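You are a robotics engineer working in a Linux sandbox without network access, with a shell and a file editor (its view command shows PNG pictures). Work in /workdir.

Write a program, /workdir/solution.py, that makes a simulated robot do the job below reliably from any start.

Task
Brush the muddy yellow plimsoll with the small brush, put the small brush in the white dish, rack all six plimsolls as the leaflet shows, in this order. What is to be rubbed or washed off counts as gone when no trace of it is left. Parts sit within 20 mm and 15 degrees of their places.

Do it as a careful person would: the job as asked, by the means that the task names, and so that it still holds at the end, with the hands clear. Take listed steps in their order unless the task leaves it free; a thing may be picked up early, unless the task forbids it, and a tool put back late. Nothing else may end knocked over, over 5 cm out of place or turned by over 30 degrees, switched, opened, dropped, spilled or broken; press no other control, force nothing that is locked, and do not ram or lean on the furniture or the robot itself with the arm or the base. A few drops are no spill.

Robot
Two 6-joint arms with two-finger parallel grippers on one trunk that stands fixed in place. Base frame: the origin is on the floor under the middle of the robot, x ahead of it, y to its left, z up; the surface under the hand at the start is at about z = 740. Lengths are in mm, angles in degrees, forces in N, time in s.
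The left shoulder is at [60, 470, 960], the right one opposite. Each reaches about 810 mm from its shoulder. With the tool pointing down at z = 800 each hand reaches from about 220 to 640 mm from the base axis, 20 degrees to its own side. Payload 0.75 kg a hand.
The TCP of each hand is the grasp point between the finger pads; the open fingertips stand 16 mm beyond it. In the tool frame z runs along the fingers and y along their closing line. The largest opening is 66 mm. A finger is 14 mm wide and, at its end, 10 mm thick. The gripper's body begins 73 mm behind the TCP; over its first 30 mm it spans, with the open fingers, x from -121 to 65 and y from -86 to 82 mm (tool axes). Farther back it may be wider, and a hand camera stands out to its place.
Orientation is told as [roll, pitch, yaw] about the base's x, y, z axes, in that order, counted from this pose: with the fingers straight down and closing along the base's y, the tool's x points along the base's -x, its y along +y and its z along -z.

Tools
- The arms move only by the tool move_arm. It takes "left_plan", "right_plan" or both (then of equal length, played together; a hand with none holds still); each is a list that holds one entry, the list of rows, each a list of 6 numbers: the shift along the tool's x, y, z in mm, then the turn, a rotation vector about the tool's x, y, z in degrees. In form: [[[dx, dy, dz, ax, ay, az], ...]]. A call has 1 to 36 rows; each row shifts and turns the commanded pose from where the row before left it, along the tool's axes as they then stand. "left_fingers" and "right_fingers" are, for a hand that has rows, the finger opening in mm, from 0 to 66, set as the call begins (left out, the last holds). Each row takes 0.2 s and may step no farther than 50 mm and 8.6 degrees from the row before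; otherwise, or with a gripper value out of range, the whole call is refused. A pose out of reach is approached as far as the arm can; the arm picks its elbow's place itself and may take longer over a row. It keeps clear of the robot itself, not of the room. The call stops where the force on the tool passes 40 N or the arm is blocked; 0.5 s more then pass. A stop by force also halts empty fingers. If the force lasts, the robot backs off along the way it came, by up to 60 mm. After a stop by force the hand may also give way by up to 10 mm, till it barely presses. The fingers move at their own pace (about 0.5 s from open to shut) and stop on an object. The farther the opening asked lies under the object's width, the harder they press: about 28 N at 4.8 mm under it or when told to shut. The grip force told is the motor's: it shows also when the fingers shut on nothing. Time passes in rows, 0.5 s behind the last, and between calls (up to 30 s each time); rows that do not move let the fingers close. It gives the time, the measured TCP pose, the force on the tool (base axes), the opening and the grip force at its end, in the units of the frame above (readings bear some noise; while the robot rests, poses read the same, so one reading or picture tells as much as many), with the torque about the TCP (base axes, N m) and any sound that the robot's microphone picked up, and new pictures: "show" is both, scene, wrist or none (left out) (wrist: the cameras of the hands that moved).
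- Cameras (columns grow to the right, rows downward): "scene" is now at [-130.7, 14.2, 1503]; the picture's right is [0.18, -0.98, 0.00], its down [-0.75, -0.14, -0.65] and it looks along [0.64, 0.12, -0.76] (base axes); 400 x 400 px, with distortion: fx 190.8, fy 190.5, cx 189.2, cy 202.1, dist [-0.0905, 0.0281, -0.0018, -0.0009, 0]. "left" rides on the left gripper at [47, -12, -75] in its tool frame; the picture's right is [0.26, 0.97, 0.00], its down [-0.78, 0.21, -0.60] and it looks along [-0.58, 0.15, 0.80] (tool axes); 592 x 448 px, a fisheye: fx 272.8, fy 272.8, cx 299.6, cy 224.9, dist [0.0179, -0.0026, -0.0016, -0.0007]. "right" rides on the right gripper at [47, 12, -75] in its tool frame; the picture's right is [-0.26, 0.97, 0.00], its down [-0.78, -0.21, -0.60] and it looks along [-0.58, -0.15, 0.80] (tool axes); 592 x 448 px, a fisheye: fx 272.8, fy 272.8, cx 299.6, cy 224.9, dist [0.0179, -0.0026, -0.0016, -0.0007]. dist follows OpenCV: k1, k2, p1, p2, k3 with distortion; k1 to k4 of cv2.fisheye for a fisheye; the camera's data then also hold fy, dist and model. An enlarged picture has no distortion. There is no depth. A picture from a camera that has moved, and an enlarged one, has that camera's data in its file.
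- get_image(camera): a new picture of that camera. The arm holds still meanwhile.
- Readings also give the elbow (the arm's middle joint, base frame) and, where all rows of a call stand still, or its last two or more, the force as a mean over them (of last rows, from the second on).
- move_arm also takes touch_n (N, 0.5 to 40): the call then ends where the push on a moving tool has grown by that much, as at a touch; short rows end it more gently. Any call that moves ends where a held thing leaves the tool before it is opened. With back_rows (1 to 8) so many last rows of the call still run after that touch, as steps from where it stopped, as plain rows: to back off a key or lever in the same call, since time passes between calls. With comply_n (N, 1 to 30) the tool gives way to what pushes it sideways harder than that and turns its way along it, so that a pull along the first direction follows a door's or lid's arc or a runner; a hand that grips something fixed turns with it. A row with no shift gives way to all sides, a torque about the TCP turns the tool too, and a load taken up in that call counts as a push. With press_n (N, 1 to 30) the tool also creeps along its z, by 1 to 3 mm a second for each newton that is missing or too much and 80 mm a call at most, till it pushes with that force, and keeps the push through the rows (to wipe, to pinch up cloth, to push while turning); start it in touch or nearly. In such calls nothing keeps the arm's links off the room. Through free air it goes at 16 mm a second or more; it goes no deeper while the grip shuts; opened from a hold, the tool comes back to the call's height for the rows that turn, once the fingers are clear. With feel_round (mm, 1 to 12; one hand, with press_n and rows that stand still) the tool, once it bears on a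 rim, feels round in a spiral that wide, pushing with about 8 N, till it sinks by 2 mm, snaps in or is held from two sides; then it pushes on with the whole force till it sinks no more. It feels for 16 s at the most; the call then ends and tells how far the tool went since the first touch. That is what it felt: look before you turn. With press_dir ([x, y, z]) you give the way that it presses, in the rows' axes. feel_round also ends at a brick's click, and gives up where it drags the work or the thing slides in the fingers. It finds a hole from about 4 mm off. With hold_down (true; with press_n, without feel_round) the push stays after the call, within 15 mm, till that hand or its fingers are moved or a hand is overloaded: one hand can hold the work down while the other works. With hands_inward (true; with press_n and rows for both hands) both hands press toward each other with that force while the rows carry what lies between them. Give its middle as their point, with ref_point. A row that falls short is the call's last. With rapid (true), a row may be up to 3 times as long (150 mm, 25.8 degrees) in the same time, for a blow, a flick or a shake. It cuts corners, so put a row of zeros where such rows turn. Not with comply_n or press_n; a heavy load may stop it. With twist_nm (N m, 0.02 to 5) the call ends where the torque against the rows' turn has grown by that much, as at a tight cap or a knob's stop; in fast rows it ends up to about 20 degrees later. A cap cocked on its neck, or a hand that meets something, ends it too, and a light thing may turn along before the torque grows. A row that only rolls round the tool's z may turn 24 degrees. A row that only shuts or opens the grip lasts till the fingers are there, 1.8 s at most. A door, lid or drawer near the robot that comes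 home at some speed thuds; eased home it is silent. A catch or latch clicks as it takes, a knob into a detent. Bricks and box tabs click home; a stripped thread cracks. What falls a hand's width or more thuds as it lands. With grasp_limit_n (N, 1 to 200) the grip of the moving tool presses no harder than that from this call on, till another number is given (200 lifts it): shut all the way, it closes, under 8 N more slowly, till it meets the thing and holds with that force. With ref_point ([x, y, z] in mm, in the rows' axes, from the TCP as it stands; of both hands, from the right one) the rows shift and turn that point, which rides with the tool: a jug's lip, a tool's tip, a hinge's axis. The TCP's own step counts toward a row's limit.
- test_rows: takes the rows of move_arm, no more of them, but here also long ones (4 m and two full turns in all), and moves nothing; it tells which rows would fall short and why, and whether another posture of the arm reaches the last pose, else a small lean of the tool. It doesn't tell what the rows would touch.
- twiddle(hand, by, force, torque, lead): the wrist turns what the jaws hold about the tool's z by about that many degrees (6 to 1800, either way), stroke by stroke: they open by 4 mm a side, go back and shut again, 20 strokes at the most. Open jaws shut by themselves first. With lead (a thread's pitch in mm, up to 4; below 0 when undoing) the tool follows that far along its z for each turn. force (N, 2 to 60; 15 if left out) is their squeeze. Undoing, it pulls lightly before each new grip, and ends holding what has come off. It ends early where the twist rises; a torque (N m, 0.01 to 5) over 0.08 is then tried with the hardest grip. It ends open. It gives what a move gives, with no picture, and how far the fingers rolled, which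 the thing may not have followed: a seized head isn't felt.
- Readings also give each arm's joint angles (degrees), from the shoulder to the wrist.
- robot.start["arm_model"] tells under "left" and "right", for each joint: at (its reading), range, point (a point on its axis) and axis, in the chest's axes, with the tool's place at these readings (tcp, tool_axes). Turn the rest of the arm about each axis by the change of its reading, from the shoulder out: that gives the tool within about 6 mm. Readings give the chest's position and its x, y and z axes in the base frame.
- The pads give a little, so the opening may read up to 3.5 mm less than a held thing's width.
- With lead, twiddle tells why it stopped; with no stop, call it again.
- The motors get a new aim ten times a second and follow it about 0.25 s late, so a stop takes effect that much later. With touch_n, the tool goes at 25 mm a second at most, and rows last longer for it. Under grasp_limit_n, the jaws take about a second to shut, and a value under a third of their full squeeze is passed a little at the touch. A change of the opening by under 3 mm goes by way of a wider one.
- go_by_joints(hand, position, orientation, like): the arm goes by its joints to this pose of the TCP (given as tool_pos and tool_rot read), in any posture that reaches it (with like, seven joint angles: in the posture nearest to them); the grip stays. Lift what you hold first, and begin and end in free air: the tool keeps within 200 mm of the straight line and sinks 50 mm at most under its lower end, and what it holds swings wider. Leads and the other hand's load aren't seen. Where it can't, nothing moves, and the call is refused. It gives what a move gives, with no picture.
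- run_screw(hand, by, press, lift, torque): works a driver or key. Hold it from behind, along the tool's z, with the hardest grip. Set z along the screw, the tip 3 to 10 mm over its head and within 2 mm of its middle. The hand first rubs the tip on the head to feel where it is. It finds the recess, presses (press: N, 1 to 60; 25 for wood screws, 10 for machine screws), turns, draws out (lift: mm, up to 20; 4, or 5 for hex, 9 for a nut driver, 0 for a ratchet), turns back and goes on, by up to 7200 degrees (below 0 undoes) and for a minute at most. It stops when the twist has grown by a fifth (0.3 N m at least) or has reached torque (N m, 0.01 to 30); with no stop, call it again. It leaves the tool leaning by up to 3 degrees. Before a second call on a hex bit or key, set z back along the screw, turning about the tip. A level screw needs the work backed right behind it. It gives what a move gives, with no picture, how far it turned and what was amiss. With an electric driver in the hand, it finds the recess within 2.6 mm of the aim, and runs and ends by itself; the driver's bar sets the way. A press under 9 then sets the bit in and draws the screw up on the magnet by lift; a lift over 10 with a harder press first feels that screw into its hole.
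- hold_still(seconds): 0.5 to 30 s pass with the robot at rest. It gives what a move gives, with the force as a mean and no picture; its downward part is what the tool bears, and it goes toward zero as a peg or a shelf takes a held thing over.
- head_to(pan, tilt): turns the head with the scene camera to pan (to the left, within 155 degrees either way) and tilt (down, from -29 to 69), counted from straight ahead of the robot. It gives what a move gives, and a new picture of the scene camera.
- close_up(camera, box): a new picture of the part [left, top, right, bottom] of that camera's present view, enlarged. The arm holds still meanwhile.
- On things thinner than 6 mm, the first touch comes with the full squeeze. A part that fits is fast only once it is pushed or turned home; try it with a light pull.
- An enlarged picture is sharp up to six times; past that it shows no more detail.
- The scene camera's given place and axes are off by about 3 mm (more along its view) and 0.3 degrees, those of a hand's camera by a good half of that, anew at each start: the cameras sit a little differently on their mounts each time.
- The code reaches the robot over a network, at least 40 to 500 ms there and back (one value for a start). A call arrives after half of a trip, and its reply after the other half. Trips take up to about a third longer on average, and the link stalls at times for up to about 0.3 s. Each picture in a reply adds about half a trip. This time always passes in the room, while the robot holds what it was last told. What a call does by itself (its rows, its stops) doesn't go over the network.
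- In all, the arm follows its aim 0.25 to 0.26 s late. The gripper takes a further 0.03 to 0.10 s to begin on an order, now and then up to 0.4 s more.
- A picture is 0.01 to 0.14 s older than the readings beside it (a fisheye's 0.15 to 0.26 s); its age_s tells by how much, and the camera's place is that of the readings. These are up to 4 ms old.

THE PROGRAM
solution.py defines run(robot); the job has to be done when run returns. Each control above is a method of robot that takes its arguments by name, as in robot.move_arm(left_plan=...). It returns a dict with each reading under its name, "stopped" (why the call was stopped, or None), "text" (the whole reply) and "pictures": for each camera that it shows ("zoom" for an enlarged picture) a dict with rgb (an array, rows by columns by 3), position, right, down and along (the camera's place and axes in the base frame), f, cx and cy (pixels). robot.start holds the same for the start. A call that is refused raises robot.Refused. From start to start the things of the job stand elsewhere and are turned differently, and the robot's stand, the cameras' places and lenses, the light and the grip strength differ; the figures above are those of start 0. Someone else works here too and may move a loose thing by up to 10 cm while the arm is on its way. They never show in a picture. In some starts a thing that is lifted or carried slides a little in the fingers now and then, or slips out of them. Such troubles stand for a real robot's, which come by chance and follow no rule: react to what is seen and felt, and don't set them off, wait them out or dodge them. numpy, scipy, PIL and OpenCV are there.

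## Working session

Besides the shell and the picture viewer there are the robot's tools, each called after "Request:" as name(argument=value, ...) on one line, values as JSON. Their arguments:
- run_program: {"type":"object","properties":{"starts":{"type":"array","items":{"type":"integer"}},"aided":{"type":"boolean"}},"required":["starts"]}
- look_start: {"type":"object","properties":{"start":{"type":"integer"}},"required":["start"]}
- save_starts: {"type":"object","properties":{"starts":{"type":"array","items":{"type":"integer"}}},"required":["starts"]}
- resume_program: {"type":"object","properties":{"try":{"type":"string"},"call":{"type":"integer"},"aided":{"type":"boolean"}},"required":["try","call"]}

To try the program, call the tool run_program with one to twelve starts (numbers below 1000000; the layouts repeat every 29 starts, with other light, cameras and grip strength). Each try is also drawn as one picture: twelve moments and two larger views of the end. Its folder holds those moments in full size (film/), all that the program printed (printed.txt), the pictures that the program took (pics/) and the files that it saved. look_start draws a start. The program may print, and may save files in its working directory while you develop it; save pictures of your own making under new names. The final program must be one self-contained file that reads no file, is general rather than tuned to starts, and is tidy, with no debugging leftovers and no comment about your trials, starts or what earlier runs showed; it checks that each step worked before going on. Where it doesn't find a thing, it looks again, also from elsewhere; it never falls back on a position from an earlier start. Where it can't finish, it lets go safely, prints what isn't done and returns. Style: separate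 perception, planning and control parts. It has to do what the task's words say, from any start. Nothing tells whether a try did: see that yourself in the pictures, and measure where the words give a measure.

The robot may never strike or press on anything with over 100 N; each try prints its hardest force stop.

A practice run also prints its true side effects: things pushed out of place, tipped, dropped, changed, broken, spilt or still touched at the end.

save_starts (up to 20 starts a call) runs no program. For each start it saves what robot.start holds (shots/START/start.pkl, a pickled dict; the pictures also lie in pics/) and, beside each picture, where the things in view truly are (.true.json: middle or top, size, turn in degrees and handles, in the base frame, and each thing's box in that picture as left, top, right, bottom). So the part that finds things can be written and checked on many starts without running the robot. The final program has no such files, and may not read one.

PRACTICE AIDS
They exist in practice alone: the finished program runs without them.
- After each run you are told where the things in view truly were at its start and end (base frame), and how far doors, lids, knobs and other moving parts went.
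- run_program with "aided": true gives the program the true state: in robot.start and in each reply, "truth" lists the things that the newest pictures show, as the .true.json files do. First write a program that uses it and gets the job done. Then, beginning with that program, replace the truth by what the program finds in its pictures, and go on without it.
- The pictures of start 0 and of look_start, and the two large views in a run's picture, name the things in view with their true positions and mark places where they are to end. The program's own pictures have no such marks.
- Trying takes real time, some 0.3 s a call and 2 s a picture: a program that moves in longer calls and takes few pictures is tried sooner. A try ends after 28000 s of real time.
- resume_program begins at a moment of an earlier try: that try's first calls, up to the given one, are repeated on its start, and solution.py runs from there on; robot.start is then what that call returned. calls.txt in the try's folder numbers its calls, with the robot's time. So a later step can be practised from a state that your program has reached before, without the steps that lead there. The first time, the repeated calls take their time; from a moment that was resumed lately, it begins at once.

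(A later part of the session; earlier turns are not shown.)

```bash
cd /workdir; cat src/p4a_planning.py
```

```text
# =============================================================================
# Planning: grasps, places and paths
# =============================================================================

JOINT_LOW = np.array([-170, -90, 30, -130, 18, -170])
JOINT_HIGH = np.array([170, 66, 160, 130, 120, 170])
LEANS = (0, 10, -10, 20, -20, 30, -30, 40, -40)
HOVER = 70.0
DETOUR = 3.0        # the cost of setting a thing down on the way
HARDLY = 14.0       # the cost above which a thing that is in the hand is rather taken anew
STROKE = 16.0       # how far the brush goes to either side
ENTRY = 56.0        # how far a pushing hand comes in along its fingers
PLAY = 16.0         # by how much the fingers are wider than what they come down on
PARKED = {"left": shift(250, 600, 1080) @ POINTING_DOWN, "right": shift(250, -560, 1080) @ POINTING_DOWN}


def raised(pose, height):
    return shift(z=height) @ pose


def above(tool, height):
    """The tool drawn up as steeply as it can be without a finger moving towards what is between them."""
    return shift(*unit((0, 0, 1) - tool[Z, Y] * tool[:3, Y]) * height) @ tool


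def backed(tool, far):
    """The tool drawn back along its fingers."""
    return tool @ shift(z=-far)


def hand_points(opening):
    return np.vstack([finger_points(opening), BODY_SKIN])


OPEN_HAND = hand_points(FULLY_OPEN)


def grasps_of(shape, leans=LEANS):
    """(cost, tool pose in the thing's frame): across its width, leaning along its length."""
    grasps = [(cost + (lean / 25) ** 2, hold @ turn(Y, lean) @ turn(Z, flip) @ POINTING_DOWN)
              for cost, hold in shape.holds for lean in leans for flip in (0, 180)]
    return [(cost, grasp) for cost, grasp in grasps
            if min(solid.distance(carry(grasp, BODY_SKIN)).min() for solid in shape.solids) > 6]


class Obstacles:
    """A snapshot of placed solids above the table."""

    def __init__(self, parts):
        self.parts = [(inverse(pose), solid) for pose, solid in parts]
        corners = [carry(pose, solid.corners) for pose, solid in parts]
        self.low = np.array([c.min(0) for c in corners]).reshape(-1, 3)
        self.high = np.array([c.max(0) for c in corners]).reshape(-1, 3)

    def distance(self, pose, points, enough=30.0):
        """The least distance of the placed points from any solid, up to what is enough."""
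        points = carry(pose, points)
        low, high, least = self.low - enough, self.high + enough, enough
        for k in np.flatnonzero(((low < points.max(0)) & (high > points.min(0))).all(1)):
            back, solid = self.parts[k]
            near = points[((points > low[k]) & (points < high[k])).all(1)]
            least = solid.distance(carry(back, near)).min(initial=least)
        return least

    def clearance(self, pose, points, enough=30.0):
        """The same, and from the table, whose level is known better."""
        return min(self.distance(pose, points, enough), 2 * ((points @ pose[Z, :3]).min() + pose[Z, 3] - TABLE_Z))


@dataclass
class Place:
    """A pose for a thing, in the frame of the thing that it goes on or into."""
    base: str
    pose: np.ndarray
    cost: float = 0.0
    contact: float = None   # for brushing: where along its length the brush bears, amid its strokes
    sweep: tuple = ((0, 0, 0),)     # the shifts, in the thing's axes, that the hand goes through there

    def where(self, world):
        return world.pose(self.base) @ self.pose


@dataclass
class Leg:
    """One hand takes a thing, with the tool at `grasp` in the thing's frame, to a goal or to a stop on the way."""
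    hand: str
    grasp: np.ndarray
    place: Place
    cost: float
    final: bool = True


class Planner:
    def __init__(self, world):
        self.world = world
        self.setbacks = []      # (hand, tool pose) where something has gone wrong

    def solids(self, but=()):
        return self.world.solids([name for name in self.world.things if name not in but]) + [(np.eye(4), STAND)]

    def obstacles(self, but=(), arm=None):
        return Obstacles(self.solids(but) + (self.world.arm_solids(arm) if arm else []))

    def reach(self, hand, tool):
        """The joint readings for a tool pose, or None where the arm would be near a limit or its stand."""
        joints = self.world.joints_for(hand, tool)
        if joints is None or (joints < JOINT_LOW).any() or (joints > JOINT_HIGH).any():
            return None
        if STAND.distance(tool[:3, 3]) < 200 and STAND.distance(carry(tool_at(hand, joints), OPEN_HAND)).min() < 4:
            return None
        return joints

    # ---- grasps

    def strain(self, hand, tool, clear=raised):
        """A cost for being at a pose and getting clear of it: for joints near their ends, and for setbacks there."""
        low = self.reach(hand, tool)
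        high = None if low is None else self.reach(hand, clear(tool, HOVER))
        if high is None or abs(high - low).max() > 45:
            return np.inf
        stretch = sum(np.interp(q[2], (30, 50), (1, 0)) + np.interp(q[4], (18, 35), (1, 0))
                      + np.interp(abs(q[5]), (160, 170), (0, 2)) for q in (low, high)) / 2
        return stretch + sum(1.5 for who, pose in self.setbacks if who == hand
                             and np.linalg.norm((pose - tool)[:2, 3]) < 25 and gap(pose, tool)[1] < 12)

    @staticmethod
    def tightness(tool, points, obstacles):
        """A cost for coming down to a pose with open fingers; infinite where the hand would touch."""
        room = 12.0
        for height in (0, 20, 40):
            room = obstacles.clearance(above(tool, height), points, room)
            if room <= 2:
                return np.inf
        return ((12 - room) / 4) ** 2

    def options(self, name):
        """(cost, hand, grasp) for each way to hold a thing; the first is the present one, if it is held."""
        thing = self.world.things[name]
        present = [(0, thing.hand, inverse(self.world.grip(name)))] if thing.hand else []
        return present + [(cost, hand, grasp) for cost, grasp in grasps_of(thing.shape) for hand in HANDS]

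    def holding(self, name, options, poses, obstacles, spent=0, limit=np.inf, wary=1):
        """What each option has cost so far, plus having the thing at some poses; infinite past a limit."""
        points = hand_points(self.world.things[name].shape.width + PLAY)
        costs = spent + np.array([cost / 2 for cost, _, _ in options])
        for k, (_, hand, grasp) in enumerate(options):
            if costs[k] < limit:
                costs[k] += wary * max(self.strain(hand, pose @ grasp) for pose in poses)
            if costs[k] < limit:
                costs[k] += max(self.tightness(pose @ grasp, points, obstacles) for pose in poses)
        return np.where(costs < limit, costs, np.inf)

    def taking(self, name, options):
        """The cost of each option with the thing where it is."""
        if self.world.things[name].hand:
            return np.r_[0, np.full(len(options) - 1, np.inf)]
        return self.holding(name, options, [self.world.pose(name)], self.obstacles([name]))

    def leaving(self, name, options, place, spent=0, limit=np.inf):
        """What each option has cost so far, plus having the thing at a place."""
        obstacles = self.obstacles([name] if place.base == "rack" else [name, place.base])
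        poses, spent = [place.where(self.world) @ shift(*end) for end in place.sweep], spent + place.cost
        if place.contact is None:
            return self.holding(name, options, poses, obstacles, spent, limit)
        levers = np.array([grasp[X, 3] - place.contact for _, _, grasp in options])
        return self.holding(name, options, poses, obstacles, spent + (levers / 12) ** 2, limit, wary=3)

    def straight_leg(self, name, options, spent, goals, limit=np.inf):
        """The cheapest leg that ends at one of the goals; its hand is None if none costs less than a limit."""
        best = Leg(None, None, None, limit)
        for goal in sorted(goals, key=lambda goal: goal.cost):
            costs = self.leaving(name, options, goal, spent, best.cost)
            if costs.min() < best.cost:
                best = Leg(*options[np.argmin(costs)][1:], goal, costs.min())
        return best

    def lifting(self, name):
        """The easiest way to take a thing up, wherever it is to go; a caught shoe must also come free by it."""
        options, shape, pose = self.options(name), self.world.things[name].shape, self.world.pose(name)
        costs = self.taking(name, options)
        for k in np.argsort(costs)[:min(np.isfinite(costs).sum(), 10)]:
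            _, hand, grasp = options[k]
            points = np.vstack([hand_points(shape.width), carry(inverse(grasp), shape.skin)])
            if not self.world.caught(name) or self.way_out(hand, pose @ grasp, points, name) is not None:
                return Leg(hand, grasp, None, costs[k])
        return Leg(None, None, None, np.inf)

    def next_leg(self, name, goals):
        """The first leg of the cheapest way to one of the goals: straight there, or by way of a stop."""
        options = self.options(name)
        taking = self.taking(name, options)
        best = self.straight_leg(name, options, taking, goals)
        if best.cost < (HARDLY if self.world.things[name].hand else taking.min() + DETOUR + 1):
            return best
        easiest = self.straight_leg(name, options, 0, goals).cost
        ending = np.min([self.leaving(name, options, goal, 0, easiest + 4) for goal in goals] or [np.inf], axis=0)
        stops = self.free_places(name)
        for stop in stops:
            if best.cost <= taking.min() + easiest + DETOUR + 2 * stop.cost + 1:
                break
            second = self.leaving(name, options, stop, ending + DETOUR, best.cost - taking.min()).min()
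            costs = self.leaving(name, options, stop, taking + second, best.cost)
            if costs.min() < best.cost:
                best = Leg(*options[np.argmin(costs)][1:], stop, costs.min(), final=False)
        if best.hand or np.isinf(easiest):
            return best
        stops = [stop for stop in stops if max(gap(stop.where(self.world), self.world.pose(name))) > 40]
        return replace(self.straight_leg(name, options, taking, stops), final=False)

    # ---- free places

    def free_places(self, name, on_rack=True, middle=0, span=200):
        """Roomy places on the table or on the rack, between the arms or about some other y; the best first."""
        shape, rack, ground = self.world.things[name].shape, self.world.pose("rack"), self.world.ground
        obstacles, places = self.obstacles([name]), []
        for x, y, yaw in grid(np.arange(200, 600, 25), np.arange(-span, span + 1, 25), np.arange(-180, 180, 22.5)):
            pose = flat(x, middle + y, TABLE_Z, yaw)
            if ground.distance(carry(pose, shape.skin)).max() < 0:
                room = min(obstacles.distance(raised(pose, height), shape.skin, 28) for height in (0, 40))
                if room > 12:
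                    places.append(Place("rack", inverse(rack) @ pose, (28 - room) / 28 + abs(y) / 400))
        beside = self.obstacles([name, "rack"])
        for y, yaw, flip in grid(np.arange(-200, 201, 25), (-40, -20, 0, 20, 40), (0, 180)):
            pose = flat(2, y, RACK.TOP, yaw + flip)
            if on_rack and abs((rack @ pose)[Y, 3]) < 120 and beside.distance(rack @ pose, shape.skin) > 20:
                places.append(Place("rack", pose, 1 + abs(yaw) / 80))
        return sorted(places, key=lambda place: place.cost)

    def place_nearby(self, name):
        """A free place for a held thing that its hand gets to with little ado; None if there is none."""
        pose, options = self.world.pose(name), self.options(name)[:1]
        places = self.free_places(name, on_rack=not self.world.things[name].loose, middle=pose[Y, 3], span=300)
        ways = [np.dot(gap(pose, place.where(self.world)), (1 / 100, 1 / 60)) + 10 * (place.pose[Z, 3] > 30)
                for place in places]
        places = [replace(place, cost=place.cost + way) for place, way in zip(places, ways)]
        return self.straight_leg(name, options, 0, places).place

    def clearing_leg(self, name):
        """(shoe, leg) that takes the shoe nearest to a thing well away from it; None if none is near."""
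        world = self.world
        pose, skin = world.pose(name), world.things[name].shape.skin
        room = {key: Obstacles(world.solids([key])).distance(pose, skin, 60) for key in PLIMSOLLS
                if key != name and key in world.things and world.pose(key)[Z, 3] < TABLE_Z + 20}
        for shoe in sorted((key for key in room if room[key] < 60), key=room.get):
            places = [place for place in self.free_places(shoe, False, world.pose(shoe)[Y, 3], 300)
                      if gap(pose, place.where(world))[0] > 240]
            options = self.options(shoe)
            leg = self.straight_leg(shoe, options, self.taking(shoe, options), places)
            if leg.hand:
                return shoe, leg
        return None

    # ---- passing a tipped thing from hand to hand

    @staticmethod
    def crowding(shape, first, second):
        """A cost for having both hands on a thing, while either goes in or out along its fingers."""
        giver = Obstacles(finger_solids(first, shape.width + PLAY) + [(first, solid) for solid in HAND_BODY])
        points, room = hand_points(shape.upright.width + PLAY), 28.0
        for out, back in ((0, 0), (0, 35), (35, 0), (0, 70), (70, 0)):
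            room = giver.distance(shift(*first[:3, Z] * out) @ backed(second, back), points, room)
            if room < 12:
                return np.inf
        return ((28 - room) / 8) ** 2

    def meeting(self, name, giver, first, second, limit):
        """(cost, pose of the thing) in mid-air where both hands come at it from their own sides."""
        across = Rotation.align_vectors([(0, MIRROR[giver], 0)], [first[:3, Z] - second[:3, Z]])[0]
        facing, best = nudge(np.eye(4), np.r_[0, 0, 0, across.as_rotvec(degrees=True)]), (limit, None)
        obstacles = self.obstacles([name])
        for x, yaw, spin in grid((360, 440), (0, 20, -20), np.arange(0, 360, 20)):
            pose = flat(x, 0, TABLE_Z + 190, yaw) @ turn(Y, spin) @ facing
            tools = {giver: pose @ first, other(giver): pose @ second}
            cost = sum(1 + tool[Z, Z] for tool in tools.values())
            for hand, tool in tools.items():
                cost += self.strain(hand, tool, backed) if cost < best[0] else 0
            if cost < best[0] and all(obstacles.clearance(backed(tool, far), OPEN_HAND) >= 30
                                      for tool in tools.values() for far in (0, HOVER)):
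                best = cost, pose
        return best

    def handover(self, name):
        """(leg, grasp): one hand offers a tipped thing, the other takes it as an upright one; None if they can't."""
        shape, options = self.world.things[name].shape, self.options(name)
        seconds = [(cost / 4, shape.lie @ grasp) for cost, grasp in grasps_of(shape.upright)]
        costs = self.taking(name, options)[:, None] + [cost for cost, _ in seconds]
        best, least = None, costs.min() + 7
        for i, k in zip(*np.unravel_index(np.argsort(costs, axis=None), costs.shape)):
            (_, hand, first), second = options[i], seconds[k][1]
            if costs[i, k] >= least - 1.5:
                break
            cost = costs[i, k] + (self.crowding(shape, first, second) if gap(first, second)[0] > 40 else np.inf)
            extra, pose = self.meeting(name, hand, first, second, least - cost) if cost < least else (0, None)
            if pose is not None:
                least = cost + extra
                best = Leg(hand, first, Place("rack", inverse(self.world.pose("rack")) @ pose), least), second
        return best

    # ---- paths

    def lifted(self, hand, tool, height, drawn_in):
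        """Joints for the tool at least so high and drawn in towards the shoulder, further if need be."""
        inward = unit((SHOULDER[hand][:3, 3] - tool[:3, 3]) * (1, 1, 0))
        for far in np.arange(drawn_in, drawn_in + 160, 20):
            joints = self.reach(hand, shift(*inward * far) @ raised(tool, max(0, height - tool[Z, 3])))
            if joints is not None:
                return joints
        return None

    def line(self, hand, goals):
        """Joint waypoints that take the tool straight from pose to pose."""
        path = []
        for start, goal in zip([self.world.tool(hand), *goals], goals):
            far, turned = gap(start, goal)
            parts = np.linspace(0, 1, int(max(far / 10, turned / 4)) + 2)[1:]
            path += [self.world.joints_for(hand, blend(start, goal, part)) for part in parts]
        if any(joints is None for joints in path):
            raise Trouble(f"the {hand} hand can't reach that far")
        return path

    def bulk(self, hand, opening):
        """Points on a hand and its load, in the tool's frame."""
        held = self.world.held_by(hand)
        load = [carry(self.world.grip(held), self.world.things[held].shape.skin)] if held else []
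        return np.vstack([hand_points(opening), *load])

    def way_up(self, hand):
        """The nearest pose that the hand and its load can slide to and rise from; None if there is none."""
        points = self.bulk(hand, self.world.stances[hand].opening)
        return self.way_out(hand, self.world.tool(hand), points, self.world.held_by(hand))

    def way_out(self, hand, tool, points, load):
        """The same from any pose of the tool, for these points on the hand and its load."""
        obstacles = self.obstacles([load, "dish"])
        snug = min(obstacles.distance(tool, points), 2) - 2
        offsets = np.unique(np.r_[-24:25:6, -132:133:12])
        for x, y, yaw in sorted(grid(offsets, offsets, np.arange(-80, 81, 20)), key=np.linalg.norm):
            aside = nudge(tool, np.array([x, y, 0, 0, 0, yaw]))
            parts = np.linspace(0, 1, int(np.linalg.norm((x, y, yaw)) / 5) + 2)[1:]
            if (all(obstacles.distance(raised(aside, height), points, 4) > 2 for height in (24, 8, 16, 34, 46, 60))
                    and np.isfinite(self.strain(hand, aside))
                    and all(obstacles.distance(blend(tool, aside, part), points, 4) > snug for part in parts)):
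                return aside
        return None

    def headroom(self, hand):
        """How far a loaded hand can go straight down before it or its load meets something."""
        tool, points = self.world.tool(hand), self.bulk(hand, self.world.stances[hand].opening)
        obstacles, to_table = self.obstacles([self.world.held_by(hand)]), carry(tool, points)[:, Z].min() - TABLE_Z
        return next((depth for depth in np.arange(0, to_table, 2)
                     if obstacles.distance(raised(tool, -depth), points) < -2), to_table)

    def route(self, hand, goal, opening):
        """Joint waypoints that take the hand and its load to a pose, clear of everything."""
        world = self.world
        start, first, last = world.tool(hand), world.stances[hand].joints, self.reach(hand, goal)
        if last is None:
            raise Trouble(f"the {hand} hand can't reach that far")
        points, obstacles = self.bulk(hand, opening), self.obstacles([world.held_by(hand)], other(hand))
        ends = [(tool[:3, 3], obstacles.clearance(tool, points) - 3) for tool in (start, goal)]

        def spare(path):
            least = np.inf
            for a, b in zip([first] + path, path):
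                for joints in np.linspace(a, b, int((abs(b - a) / (2, 2, 2, 5, 4, 6)).max()) + 2)[1:]:
                    tool = world.tool_for(hand, joints)
                    needed = min(22, *(room + np.linalg.norm(tool[:3, 3] - end) / 8 for end, room in ends))
                    least = min(least, obstacles.clearance(tool, points) - needed)
                    if least < -12:
                        return least
            return least

        paths = [[last]]
        for drawn_in, height in itertools.product((0, 70, 150), (870, 910, 950, 1000, 1060)):
            out, back = (self.lifted(hand, tool, height, drawn_in) for tool in (start, goal))
            paths += [[joints for joints in via if joints is not None] + [last] for via in ([out], [back], [out, back])]
        best, most = None, -12
        for path in paths:
            room = spare(path)
            if room >= 0:
                return path
            if room > most:
                best, most = path, room
        if best is None:
            raise Trouble(f"no clear path was found for the {hand} hand")
        return best

    # ---- looking

    def lookouts(self, hand, point):
        """Tool poses from which the hand's camera sees a point between the fingers, each from another side."""
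        shoulder, poses = SHOULDER[hand][:2, 3], []
        towards = point[:2] - shoulder
        spot = shoulder + unit(towards) * np.clip(np.linalg.norm(towards), 350, 650)
        for height, yaw in ((960, 0), (925, 45), (925, -45)):
            facing = flat(*spot, height, np.degrees(np.arctan2(towards[Y], towards[X])) + yaw)
            line = [facing @ shift(x=-back) @ POINTING_DOWN for back in range(50, 300, 20)]
            poses += [pose for pose in line
                      if np.linalg.norm(pose[:2, 3] - shoulder) < 530 and self.reach(hand, pose) is not None][:1]
        return poses

    def viewpoint(self, hand, name):
        """A tool pose nearby from which the camera looks past the hand's load at a shoe's toe, or None."""
        world, held = self.world, self.world.held_by(hand)
        tool, shoe, best = world.tool(hand), world.pose(name), (np.inf, None)
        toe, rest = carry(shoe, oval(30, 32, 25, 12) + (55, 0, 0)), carry(shoe, oval(62, 24, 30, 12) - (12, 0, 0))
        cap = (shoe @ turn(Y, 25))[:3, Z]
        own = (finger_solids(np.eye(4), world.stances[hand].opening)
               + [(world.grip(held), solid) for solid in world.things[held].shape.solids])
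        others = world.solids(set(world.things) - {name, held})
        for yaw, x, y, height in grid((0, 40, -40), np.arange(-120, 121, 20), np.arange(-120, 121, 20), (105, 135)):
            pose = nudge(tool, np.array([x, y, TABLE_Z + height - tool[Z, 3], 0, 0, yaw]))
            camera = pose @ world.mounts[hand]
            sight = unit(toe.mean(0) - camera[:3, 3])
            cost = 2 + sight @ cap - sight @ camera[:3, Z] + np.hypot(x, y) / 1000 + abs(yaw) / 200
            if cost < best[0] and self.reach(hand, pose) is not None:
                points = np.vstack([toe, rest])
                hidden = unit(points - camera[:3, 3]) @ camera[:3, Z] < 0.66
                for place, solid in others + [(pose @ place, solid) for place, solid in own]:
                    hidden |= solid.hides(carry(inverse(place), camera[:3, 3]), carry(inverse(place), points))
                if not hidden[:len(toe)].any() and cost + hidden.mean() < best[0]:
                    best = cost + hidden.mean(), pose
        return best[1]

    def out_of_the_way(self, hand):
        """Where a hand waits: parked if it is empty, else over its own end of the table with its load level."""
        if not self.world.held_by(hand):
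            return PARKED[hand]
        tool, ends = self.world.tool(hand), self.world.ground.corners[:, Y]
        spot = np.array([310, np.clip(-400 * MIRROR[hand], ends.min() + 30, ends.max() - 30), TABLE_Z + 140])
        for yaw in sorted(range(-180, 180, 30), key=abs):
            pose = nudge(tool, np.r_[spot - tool[:3, 3], 0, 0, yaw])
            if self.reach(hand, pose) is not None:
                return pose
        return tool

    # ---- brushing

    def brushing_places(self, name, slope, askews=(0, 14, -14, 28, -28)):
        """Places for the brush across a shoe's toe and sloping down to it, where its strokes stay clear of all else.

        Strokes along the shoe would shove it away, and a hold far from the contact lets the brush swing.
        """
        shoe, obstacles = self.world.things[name].shape, self.obstacles([name, "brush"])
        tilt = turn(Y, slope)
        height = ((shoe.toe[shoe.toe[:, X] > 34] - shoe.TOE_MIDDLE) @ tilt[:3, Z]).max()
        places = [Place(name, shift(*shoe.TOE_MIDDLE) @ tilt @ flat(0, 0, height, across + askew) @ shift(x=-contact),
                        (askew / 14) ** 2 + (contact / 24) ** 2, contact, ((-STROKE, 0, 0), (STROKE, 0, 0)))
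                  for across, askew, contact in grid((90, -90), askews, (0, 12, -12, 24, -24))]
        return [place for place in places
                if all(obstacles.clearance(place.where(self.world) @ shift(end, 0, -3), BRUSH.skin) > 6
                       for end in (-STROKE, STROKE))]

    def brushable(self, name, slope):
        """Whether any hold on the brush gets it to a shoe's toe, where that is now."""
        return self.straight_leg("brush", self.options("brush"), 0, self.brushing_places(name, slope)).hand is not None

    def brushing_stop(self, name, slope):
        """A place on the table where a shoe is so much easier to brush that it pays to move it; else None."""
        holds, options = self.options("brush"), self.options(name)
        taking, lifting = self.taking("brush", holds), self.taking(name, options)
        taker = holds[np.argmin(taking)][1]
        taking = np.minimum(taking, [taking.min() + DETOUR * (1.5 if hand == taker else 2.5) for _, hand, _ in holds])
        places = partial(self.brushing_places, name, slope)
        best, least = None, self.straight_leg("brush", holds, taking, places()).cost - DETOUR
        for stop in self.free_places(name, on_rack=False, span=200 if np.isfinite(least) else 600):
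            if least <= taking.min() + lifting.min() + stop.cost + 1.5:
                break
            moving = self.leaving(name, options, stop, lifting, least - taking.min()).min()
            if np.isfinite(moving):
                with self.world.supposing(name, SHAPES[name], stop.where(self.world)):
                    leg = self.straight_leg("brush", holds, taking + moving, places([0]), least)
                if leg.hand:
                    best, least = stop, leg.cost
        return best


class Brushing:
    """Sets how to brush: as lightly as will do, since a hard stroke shoves the shoe along.

    Where the mud stays, the brush bears harder, and at another slope, which shifts its contact along the toe.
    """

    def __init__(self):
        self.slopes = itertools.cycle((12, 16, 19))
        self.depth, self.slope, self.mud, self.touches, self.clean_looks = 3.5, next(self.slopes), None, 0, 0

    def note(self, mud, shoved):
        """Take in what a touch of the brush has done."""
        if shoved > 12:
            self.depth = max(self.depth - 1, 2)
        elif mud > 1 and self.mud - mud < 0.3:
            self.depth, self.slope = min(self.depth + 1.5, 11), next(self.slopes)
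        self.mud, self.touches = mud, self.touches + 1
        self.clean_looks = self.clean_looks + 1 if mud < 1 else 0

    def done(self):
        """One more touch follows the first clean look, for traces too faint to be seen."""
        return self.clean_looks >= 2
```

```bash
cd /workdir; cat src/p6_job.py
```

```text
# =============================================================================
# The job
# =============================================================================

GOALS = {"brush": [Place("dish", flat(0, 0, DISH.FLOOR, yaw)) for yaw in (0, 180)],
         **{name: [Place("rack", RACK.place_of(shoe))] for name, shoe in PLIMSOLLS.items()}}


class Job:
    def __init__(self, robot):
        self.robot, self.world = robot, World()
        self.planner = Planner(self.world)
        self.motion = Motion(robot, self.world, self.planner)
        self.lookout = Lookout(robot, self.world, self.planner, self.motion)
        self.handling = Handling(self.world, self.planner, self.motion, self.lookout)
        self.calibrated, self.muddy, self.brushing = set(), None, Brushing()

    def steps(self):
        return ([("find everything", self.take_stock), ("brush the muddy plimsoll", self.brush_shoe),
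                 ("put the brush in the dish", partial(self.put_away, "brush"))]
                + [(f"rack the {colour} plimsolls", partial(self.rack_pair, colour)) for colour in COLOURS]
                + [("see that all is in its place", self.look_over)])

    def persist(self, step, tries=12):
        """Do a step; after trouble, take stock and go on with it, unless the same trouble keeps coming."""
        troubles = []
        while len(troubles) < tries and not (len(troubles) >= 4 and len(set(troubles[-4:])) == 1):
            try:
                if troubles:
                    self.recover()
                step()
                return True
            except (Trouble, self.robot.Refused) as trouble:
                print("trouble:", trouble)
                troubles.append(str(trouble))
        return False

    def recover(self):
        for hand in HANDS:
            self.planner.setbacks.append((hand, self.world.tool(hand)))
            self.handling.withdraw(hand)
        self.take_stock()

    def take_stock(self):
        """Know where everything is, and see to what leans, has tipped over or is caught, the uppermost first."""
        for _ in range(4):
            self.find_all()
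            amiss = [name for name in TIPPED if not self.stands_free(name)]
            if not amiss:
                return
            self.stand_up(max(amiss, key=lambda name: self.world.pose(name)[Z, 3]))
        raise Trouble(f"the {amiss[0]} does not stay upright and free")

    def stands_free(self, name):
        return self.world.stands(name) and not self.world.caught(name)

    def find_all(self):
        """Find the things that aren't known, and the arms' errors."""
        for hand in HANDS:
            if not self.world.held_by(hand):
                self.motion.arms[hand].opening = FULLY_OPEN
            self.motion.park(hand)
        self.lookout.survey()
        if "rack" in self.lookout.missing():
            raise Trouble("the rack was not found")
        for hand in sorted(set(HANDS) - self.calibrated):
            self.motion.park(other(hand))
            self.lookout.calibrate(hand)
            self.calibrated.add(hand)
        if not self.lookout.all_found():
            self.empty_hands()
            self.lookout.roam(HANDS)
        if self.world.ground is None:
            self.world.note_ground()

    def empty_hands(self):
        for hand in HANDS:
            self.handling.set_aside(hand)

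    def make_room(self, name):
        """Push a thing, if need be, to where the fingers get round it; shoes that hinder that go first."""
        pusher, futile = None, 0
        for _ in range(20):
            if self.planner.lifting(name).cost < 5 or futile >= 3:
                return
            pusher = pusher if pusher and pusher.holds_good() else PushPlanner(self.planner, name)
            push = pusher.plan()
            if not (push and push.prospect < 50) and self.clear_beside(name):
                pusher = None
            elif push:
                before = self.world.pose(name)
                self.motion.park(other(push.hand))
                self.handling.push(name, push)
                futile = futile + 1 if max(gap(before, self.world.pose(name))) < 3 else 0
                if futile:
                    self.planner.setbacks.append((push.hand, push.end.where(self.world)))
            else:
                return

    def clear_beside(self, name):
        """Move the shoe nearest to a thing away from it; tells if there was one."""
        clearing = self.planner.clearing_leg(name)
        if clearing:
            shoe, leg = clearing
            self.take(shoe, leg)
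            self.handling.place(leg.hand, shoe, leg.place)
        return bool(clearing)

    def take(self, name, leg):
        """Get a thing into the hand that is to carry it along a leg."""
        if leg.hand is None:
            raise Trouble(f"no way was found to move the {name}")
        self.motion.park(other(leg.hand))
        if not self.world.held_by(leg.hand):
            self.handling.pick(leg.hand, name, leg.grasp)

    def stand_up(self, name):
        """Set a fallen or caught thing on a free place; one on its side or back goes from hand to hand on the way."""
        self.empty_hands()
        self.make_room(name)
        handover = isinstance(self.world.things[name].shape, Tipped) and self.planner.handover(name)
        if handover:
            self.take(name, handover[0])
            self.handling.hand_over(name, *handover)
        elif not self.stands_free(name):
            self.take(name, self.planner.lifting(name))
        self.empty_hands()

    def fetch(self, name, goals):
        """Get a thing into a hand that can bring it to one of the goals; returns that last leg."""
        for _ in range(4):
            self.make_room(name)
            if isinstance(self.world.things[name].shape, Tipped):
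                raise Trouble(f"the {name} has tipped over")
            leg = self.planner.next_leg(name, goals())
            self.take(name, leg)
            if leg.final:
                return leg
            self.handling.place(leg.hand, name, leg.place)
        raise Trouble(f"the {name} gets no nearer to its place")

    def move(self, name, goals):
        leg = self.fetch(name, lambda: goals)
        self.handling.place(leg.hand, name, leg.place)

    def lay_out_shoe(self):
        """Move the muddy shoe to where it is easier to brush, or, if it is hemmed in, its neighbour."""
        name, slope = self.muddy, self.brushing.slope
        if not self.planner.brushable(name, slope):
            self.make_room(name)
        stop = self.planner.brushing_stop(name, slope)
        if stop:
            self.move(name, [stop])
        elif not self.planner.brushable(name, slope):
            self.clear_beside(name)

    def fetch_brush(self):
        """Get the brush into a hand that can brush with it."""
        places = partial(self.planner.brushing_places, self.muddy, self.brushing.slope)
        if self.world.things["brush"].hand:
            leg = self.planner.straight_leg("brush", self.planner.options("brush")[:1], 0, places(), HARDLY)
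            if leg.hand:
                return leg
        self.empty_hands()
        self.make_room("brush")
        self.lay_out_shoe()
        return self.fetch("brush", places)

    def brush_shoe(self):
        """Brush the toe a few strokes at a time, and look at it after each touch."""
        brushing = self.brushing
        if self.muddy is None:
            yellow = [name for name, shoe in PLIMSOLLS.items() if shoe.colour == "yellow"]
            self.muddy = max(yellow, key=self.lookout.mud_from_head)
        while not brushing.done():
            if brushing.touches > 36:
                raise Trouble("mud still shows on the plimsoll")
            leg = self.fetch_brush()
            if brushing.mud is None:
                self.motion.travel(leg.hand, raised(self.handling.tool_for("brush", leg.place), HOVER))
                brushing.mud = self.lookout.mud(leg.hand, self.muddy)
            before = self.world.pose(self.muddy)
            self.handling.scrub(leg.hand, leg.place, brushing.depth)
            brushing.note(self.lookout.mud(leg.hand, self.muddy), toe_shift(before, self.world.pose(self.muddy)))

    def in_place(self, name):
        """Whether a thing stands well within the limits of its place, and the brushing is done."""
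        world = self.world
        gaps = [gap(goal.where(world), world.pose(name)) for goal in GOALS[name]]
        return (self.brushing.done() and world.stands(name) and not world.things[name].hand
                and any(far < 12 and turned < 10 for far, turned in gaps))

    def put_away(self, name):
        if not self.in_place(name):
            self.move(name, GOALS[name])
        if not self.in_place(name):
            raise Trouble(f"the {name} has not stayed in its place")

    def rack_pair(self, colour):
        """Rack the two shoes of a colour: first one that is held, else the one nearer to its place."""
        def way(name):
            far = gap(GOALS[name][0].where(self.world), self.world.pose(name))[0]
            return 0 if self.world.things[name].hand else far

        for name in sorted((name for name, shoe in PLIMSOLLS.items() if shoe.colour == colour), key=way):
            self.put_away(name)

    def look_over(self):
        """With the hands clear, see that everything is in its place, and put back what isn't."""
        for _ in range(3):
            self.take_stock()
            astray = sorted((name for name in GOALS if not self.in_place(name)),
                            key=lambda name: not self.world.things[name].hand)
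            if not astray:
                return
            for name in astray:
                self.put_away(name)
        raise Trouble("things do not stay in their places")

    def give_up(self):
        """Set down whatever is held, and take the hands out of the way."""
        for hand in HANDS:
            self.persist(partial(self.handling.set_aside, hand), 2)
            self.persist(partial(self.motion.park, hand), 2)


def run(robot):
    job = Job(robot)
    steps = job.steps()
    for done, (title, step) in enumerate(steps):
        if not job.persist(step):
            job.give_up()
            print("Not done:", "; ".join(title for title, _ in steps[done:]))
            return
    print("The job is done.")
```

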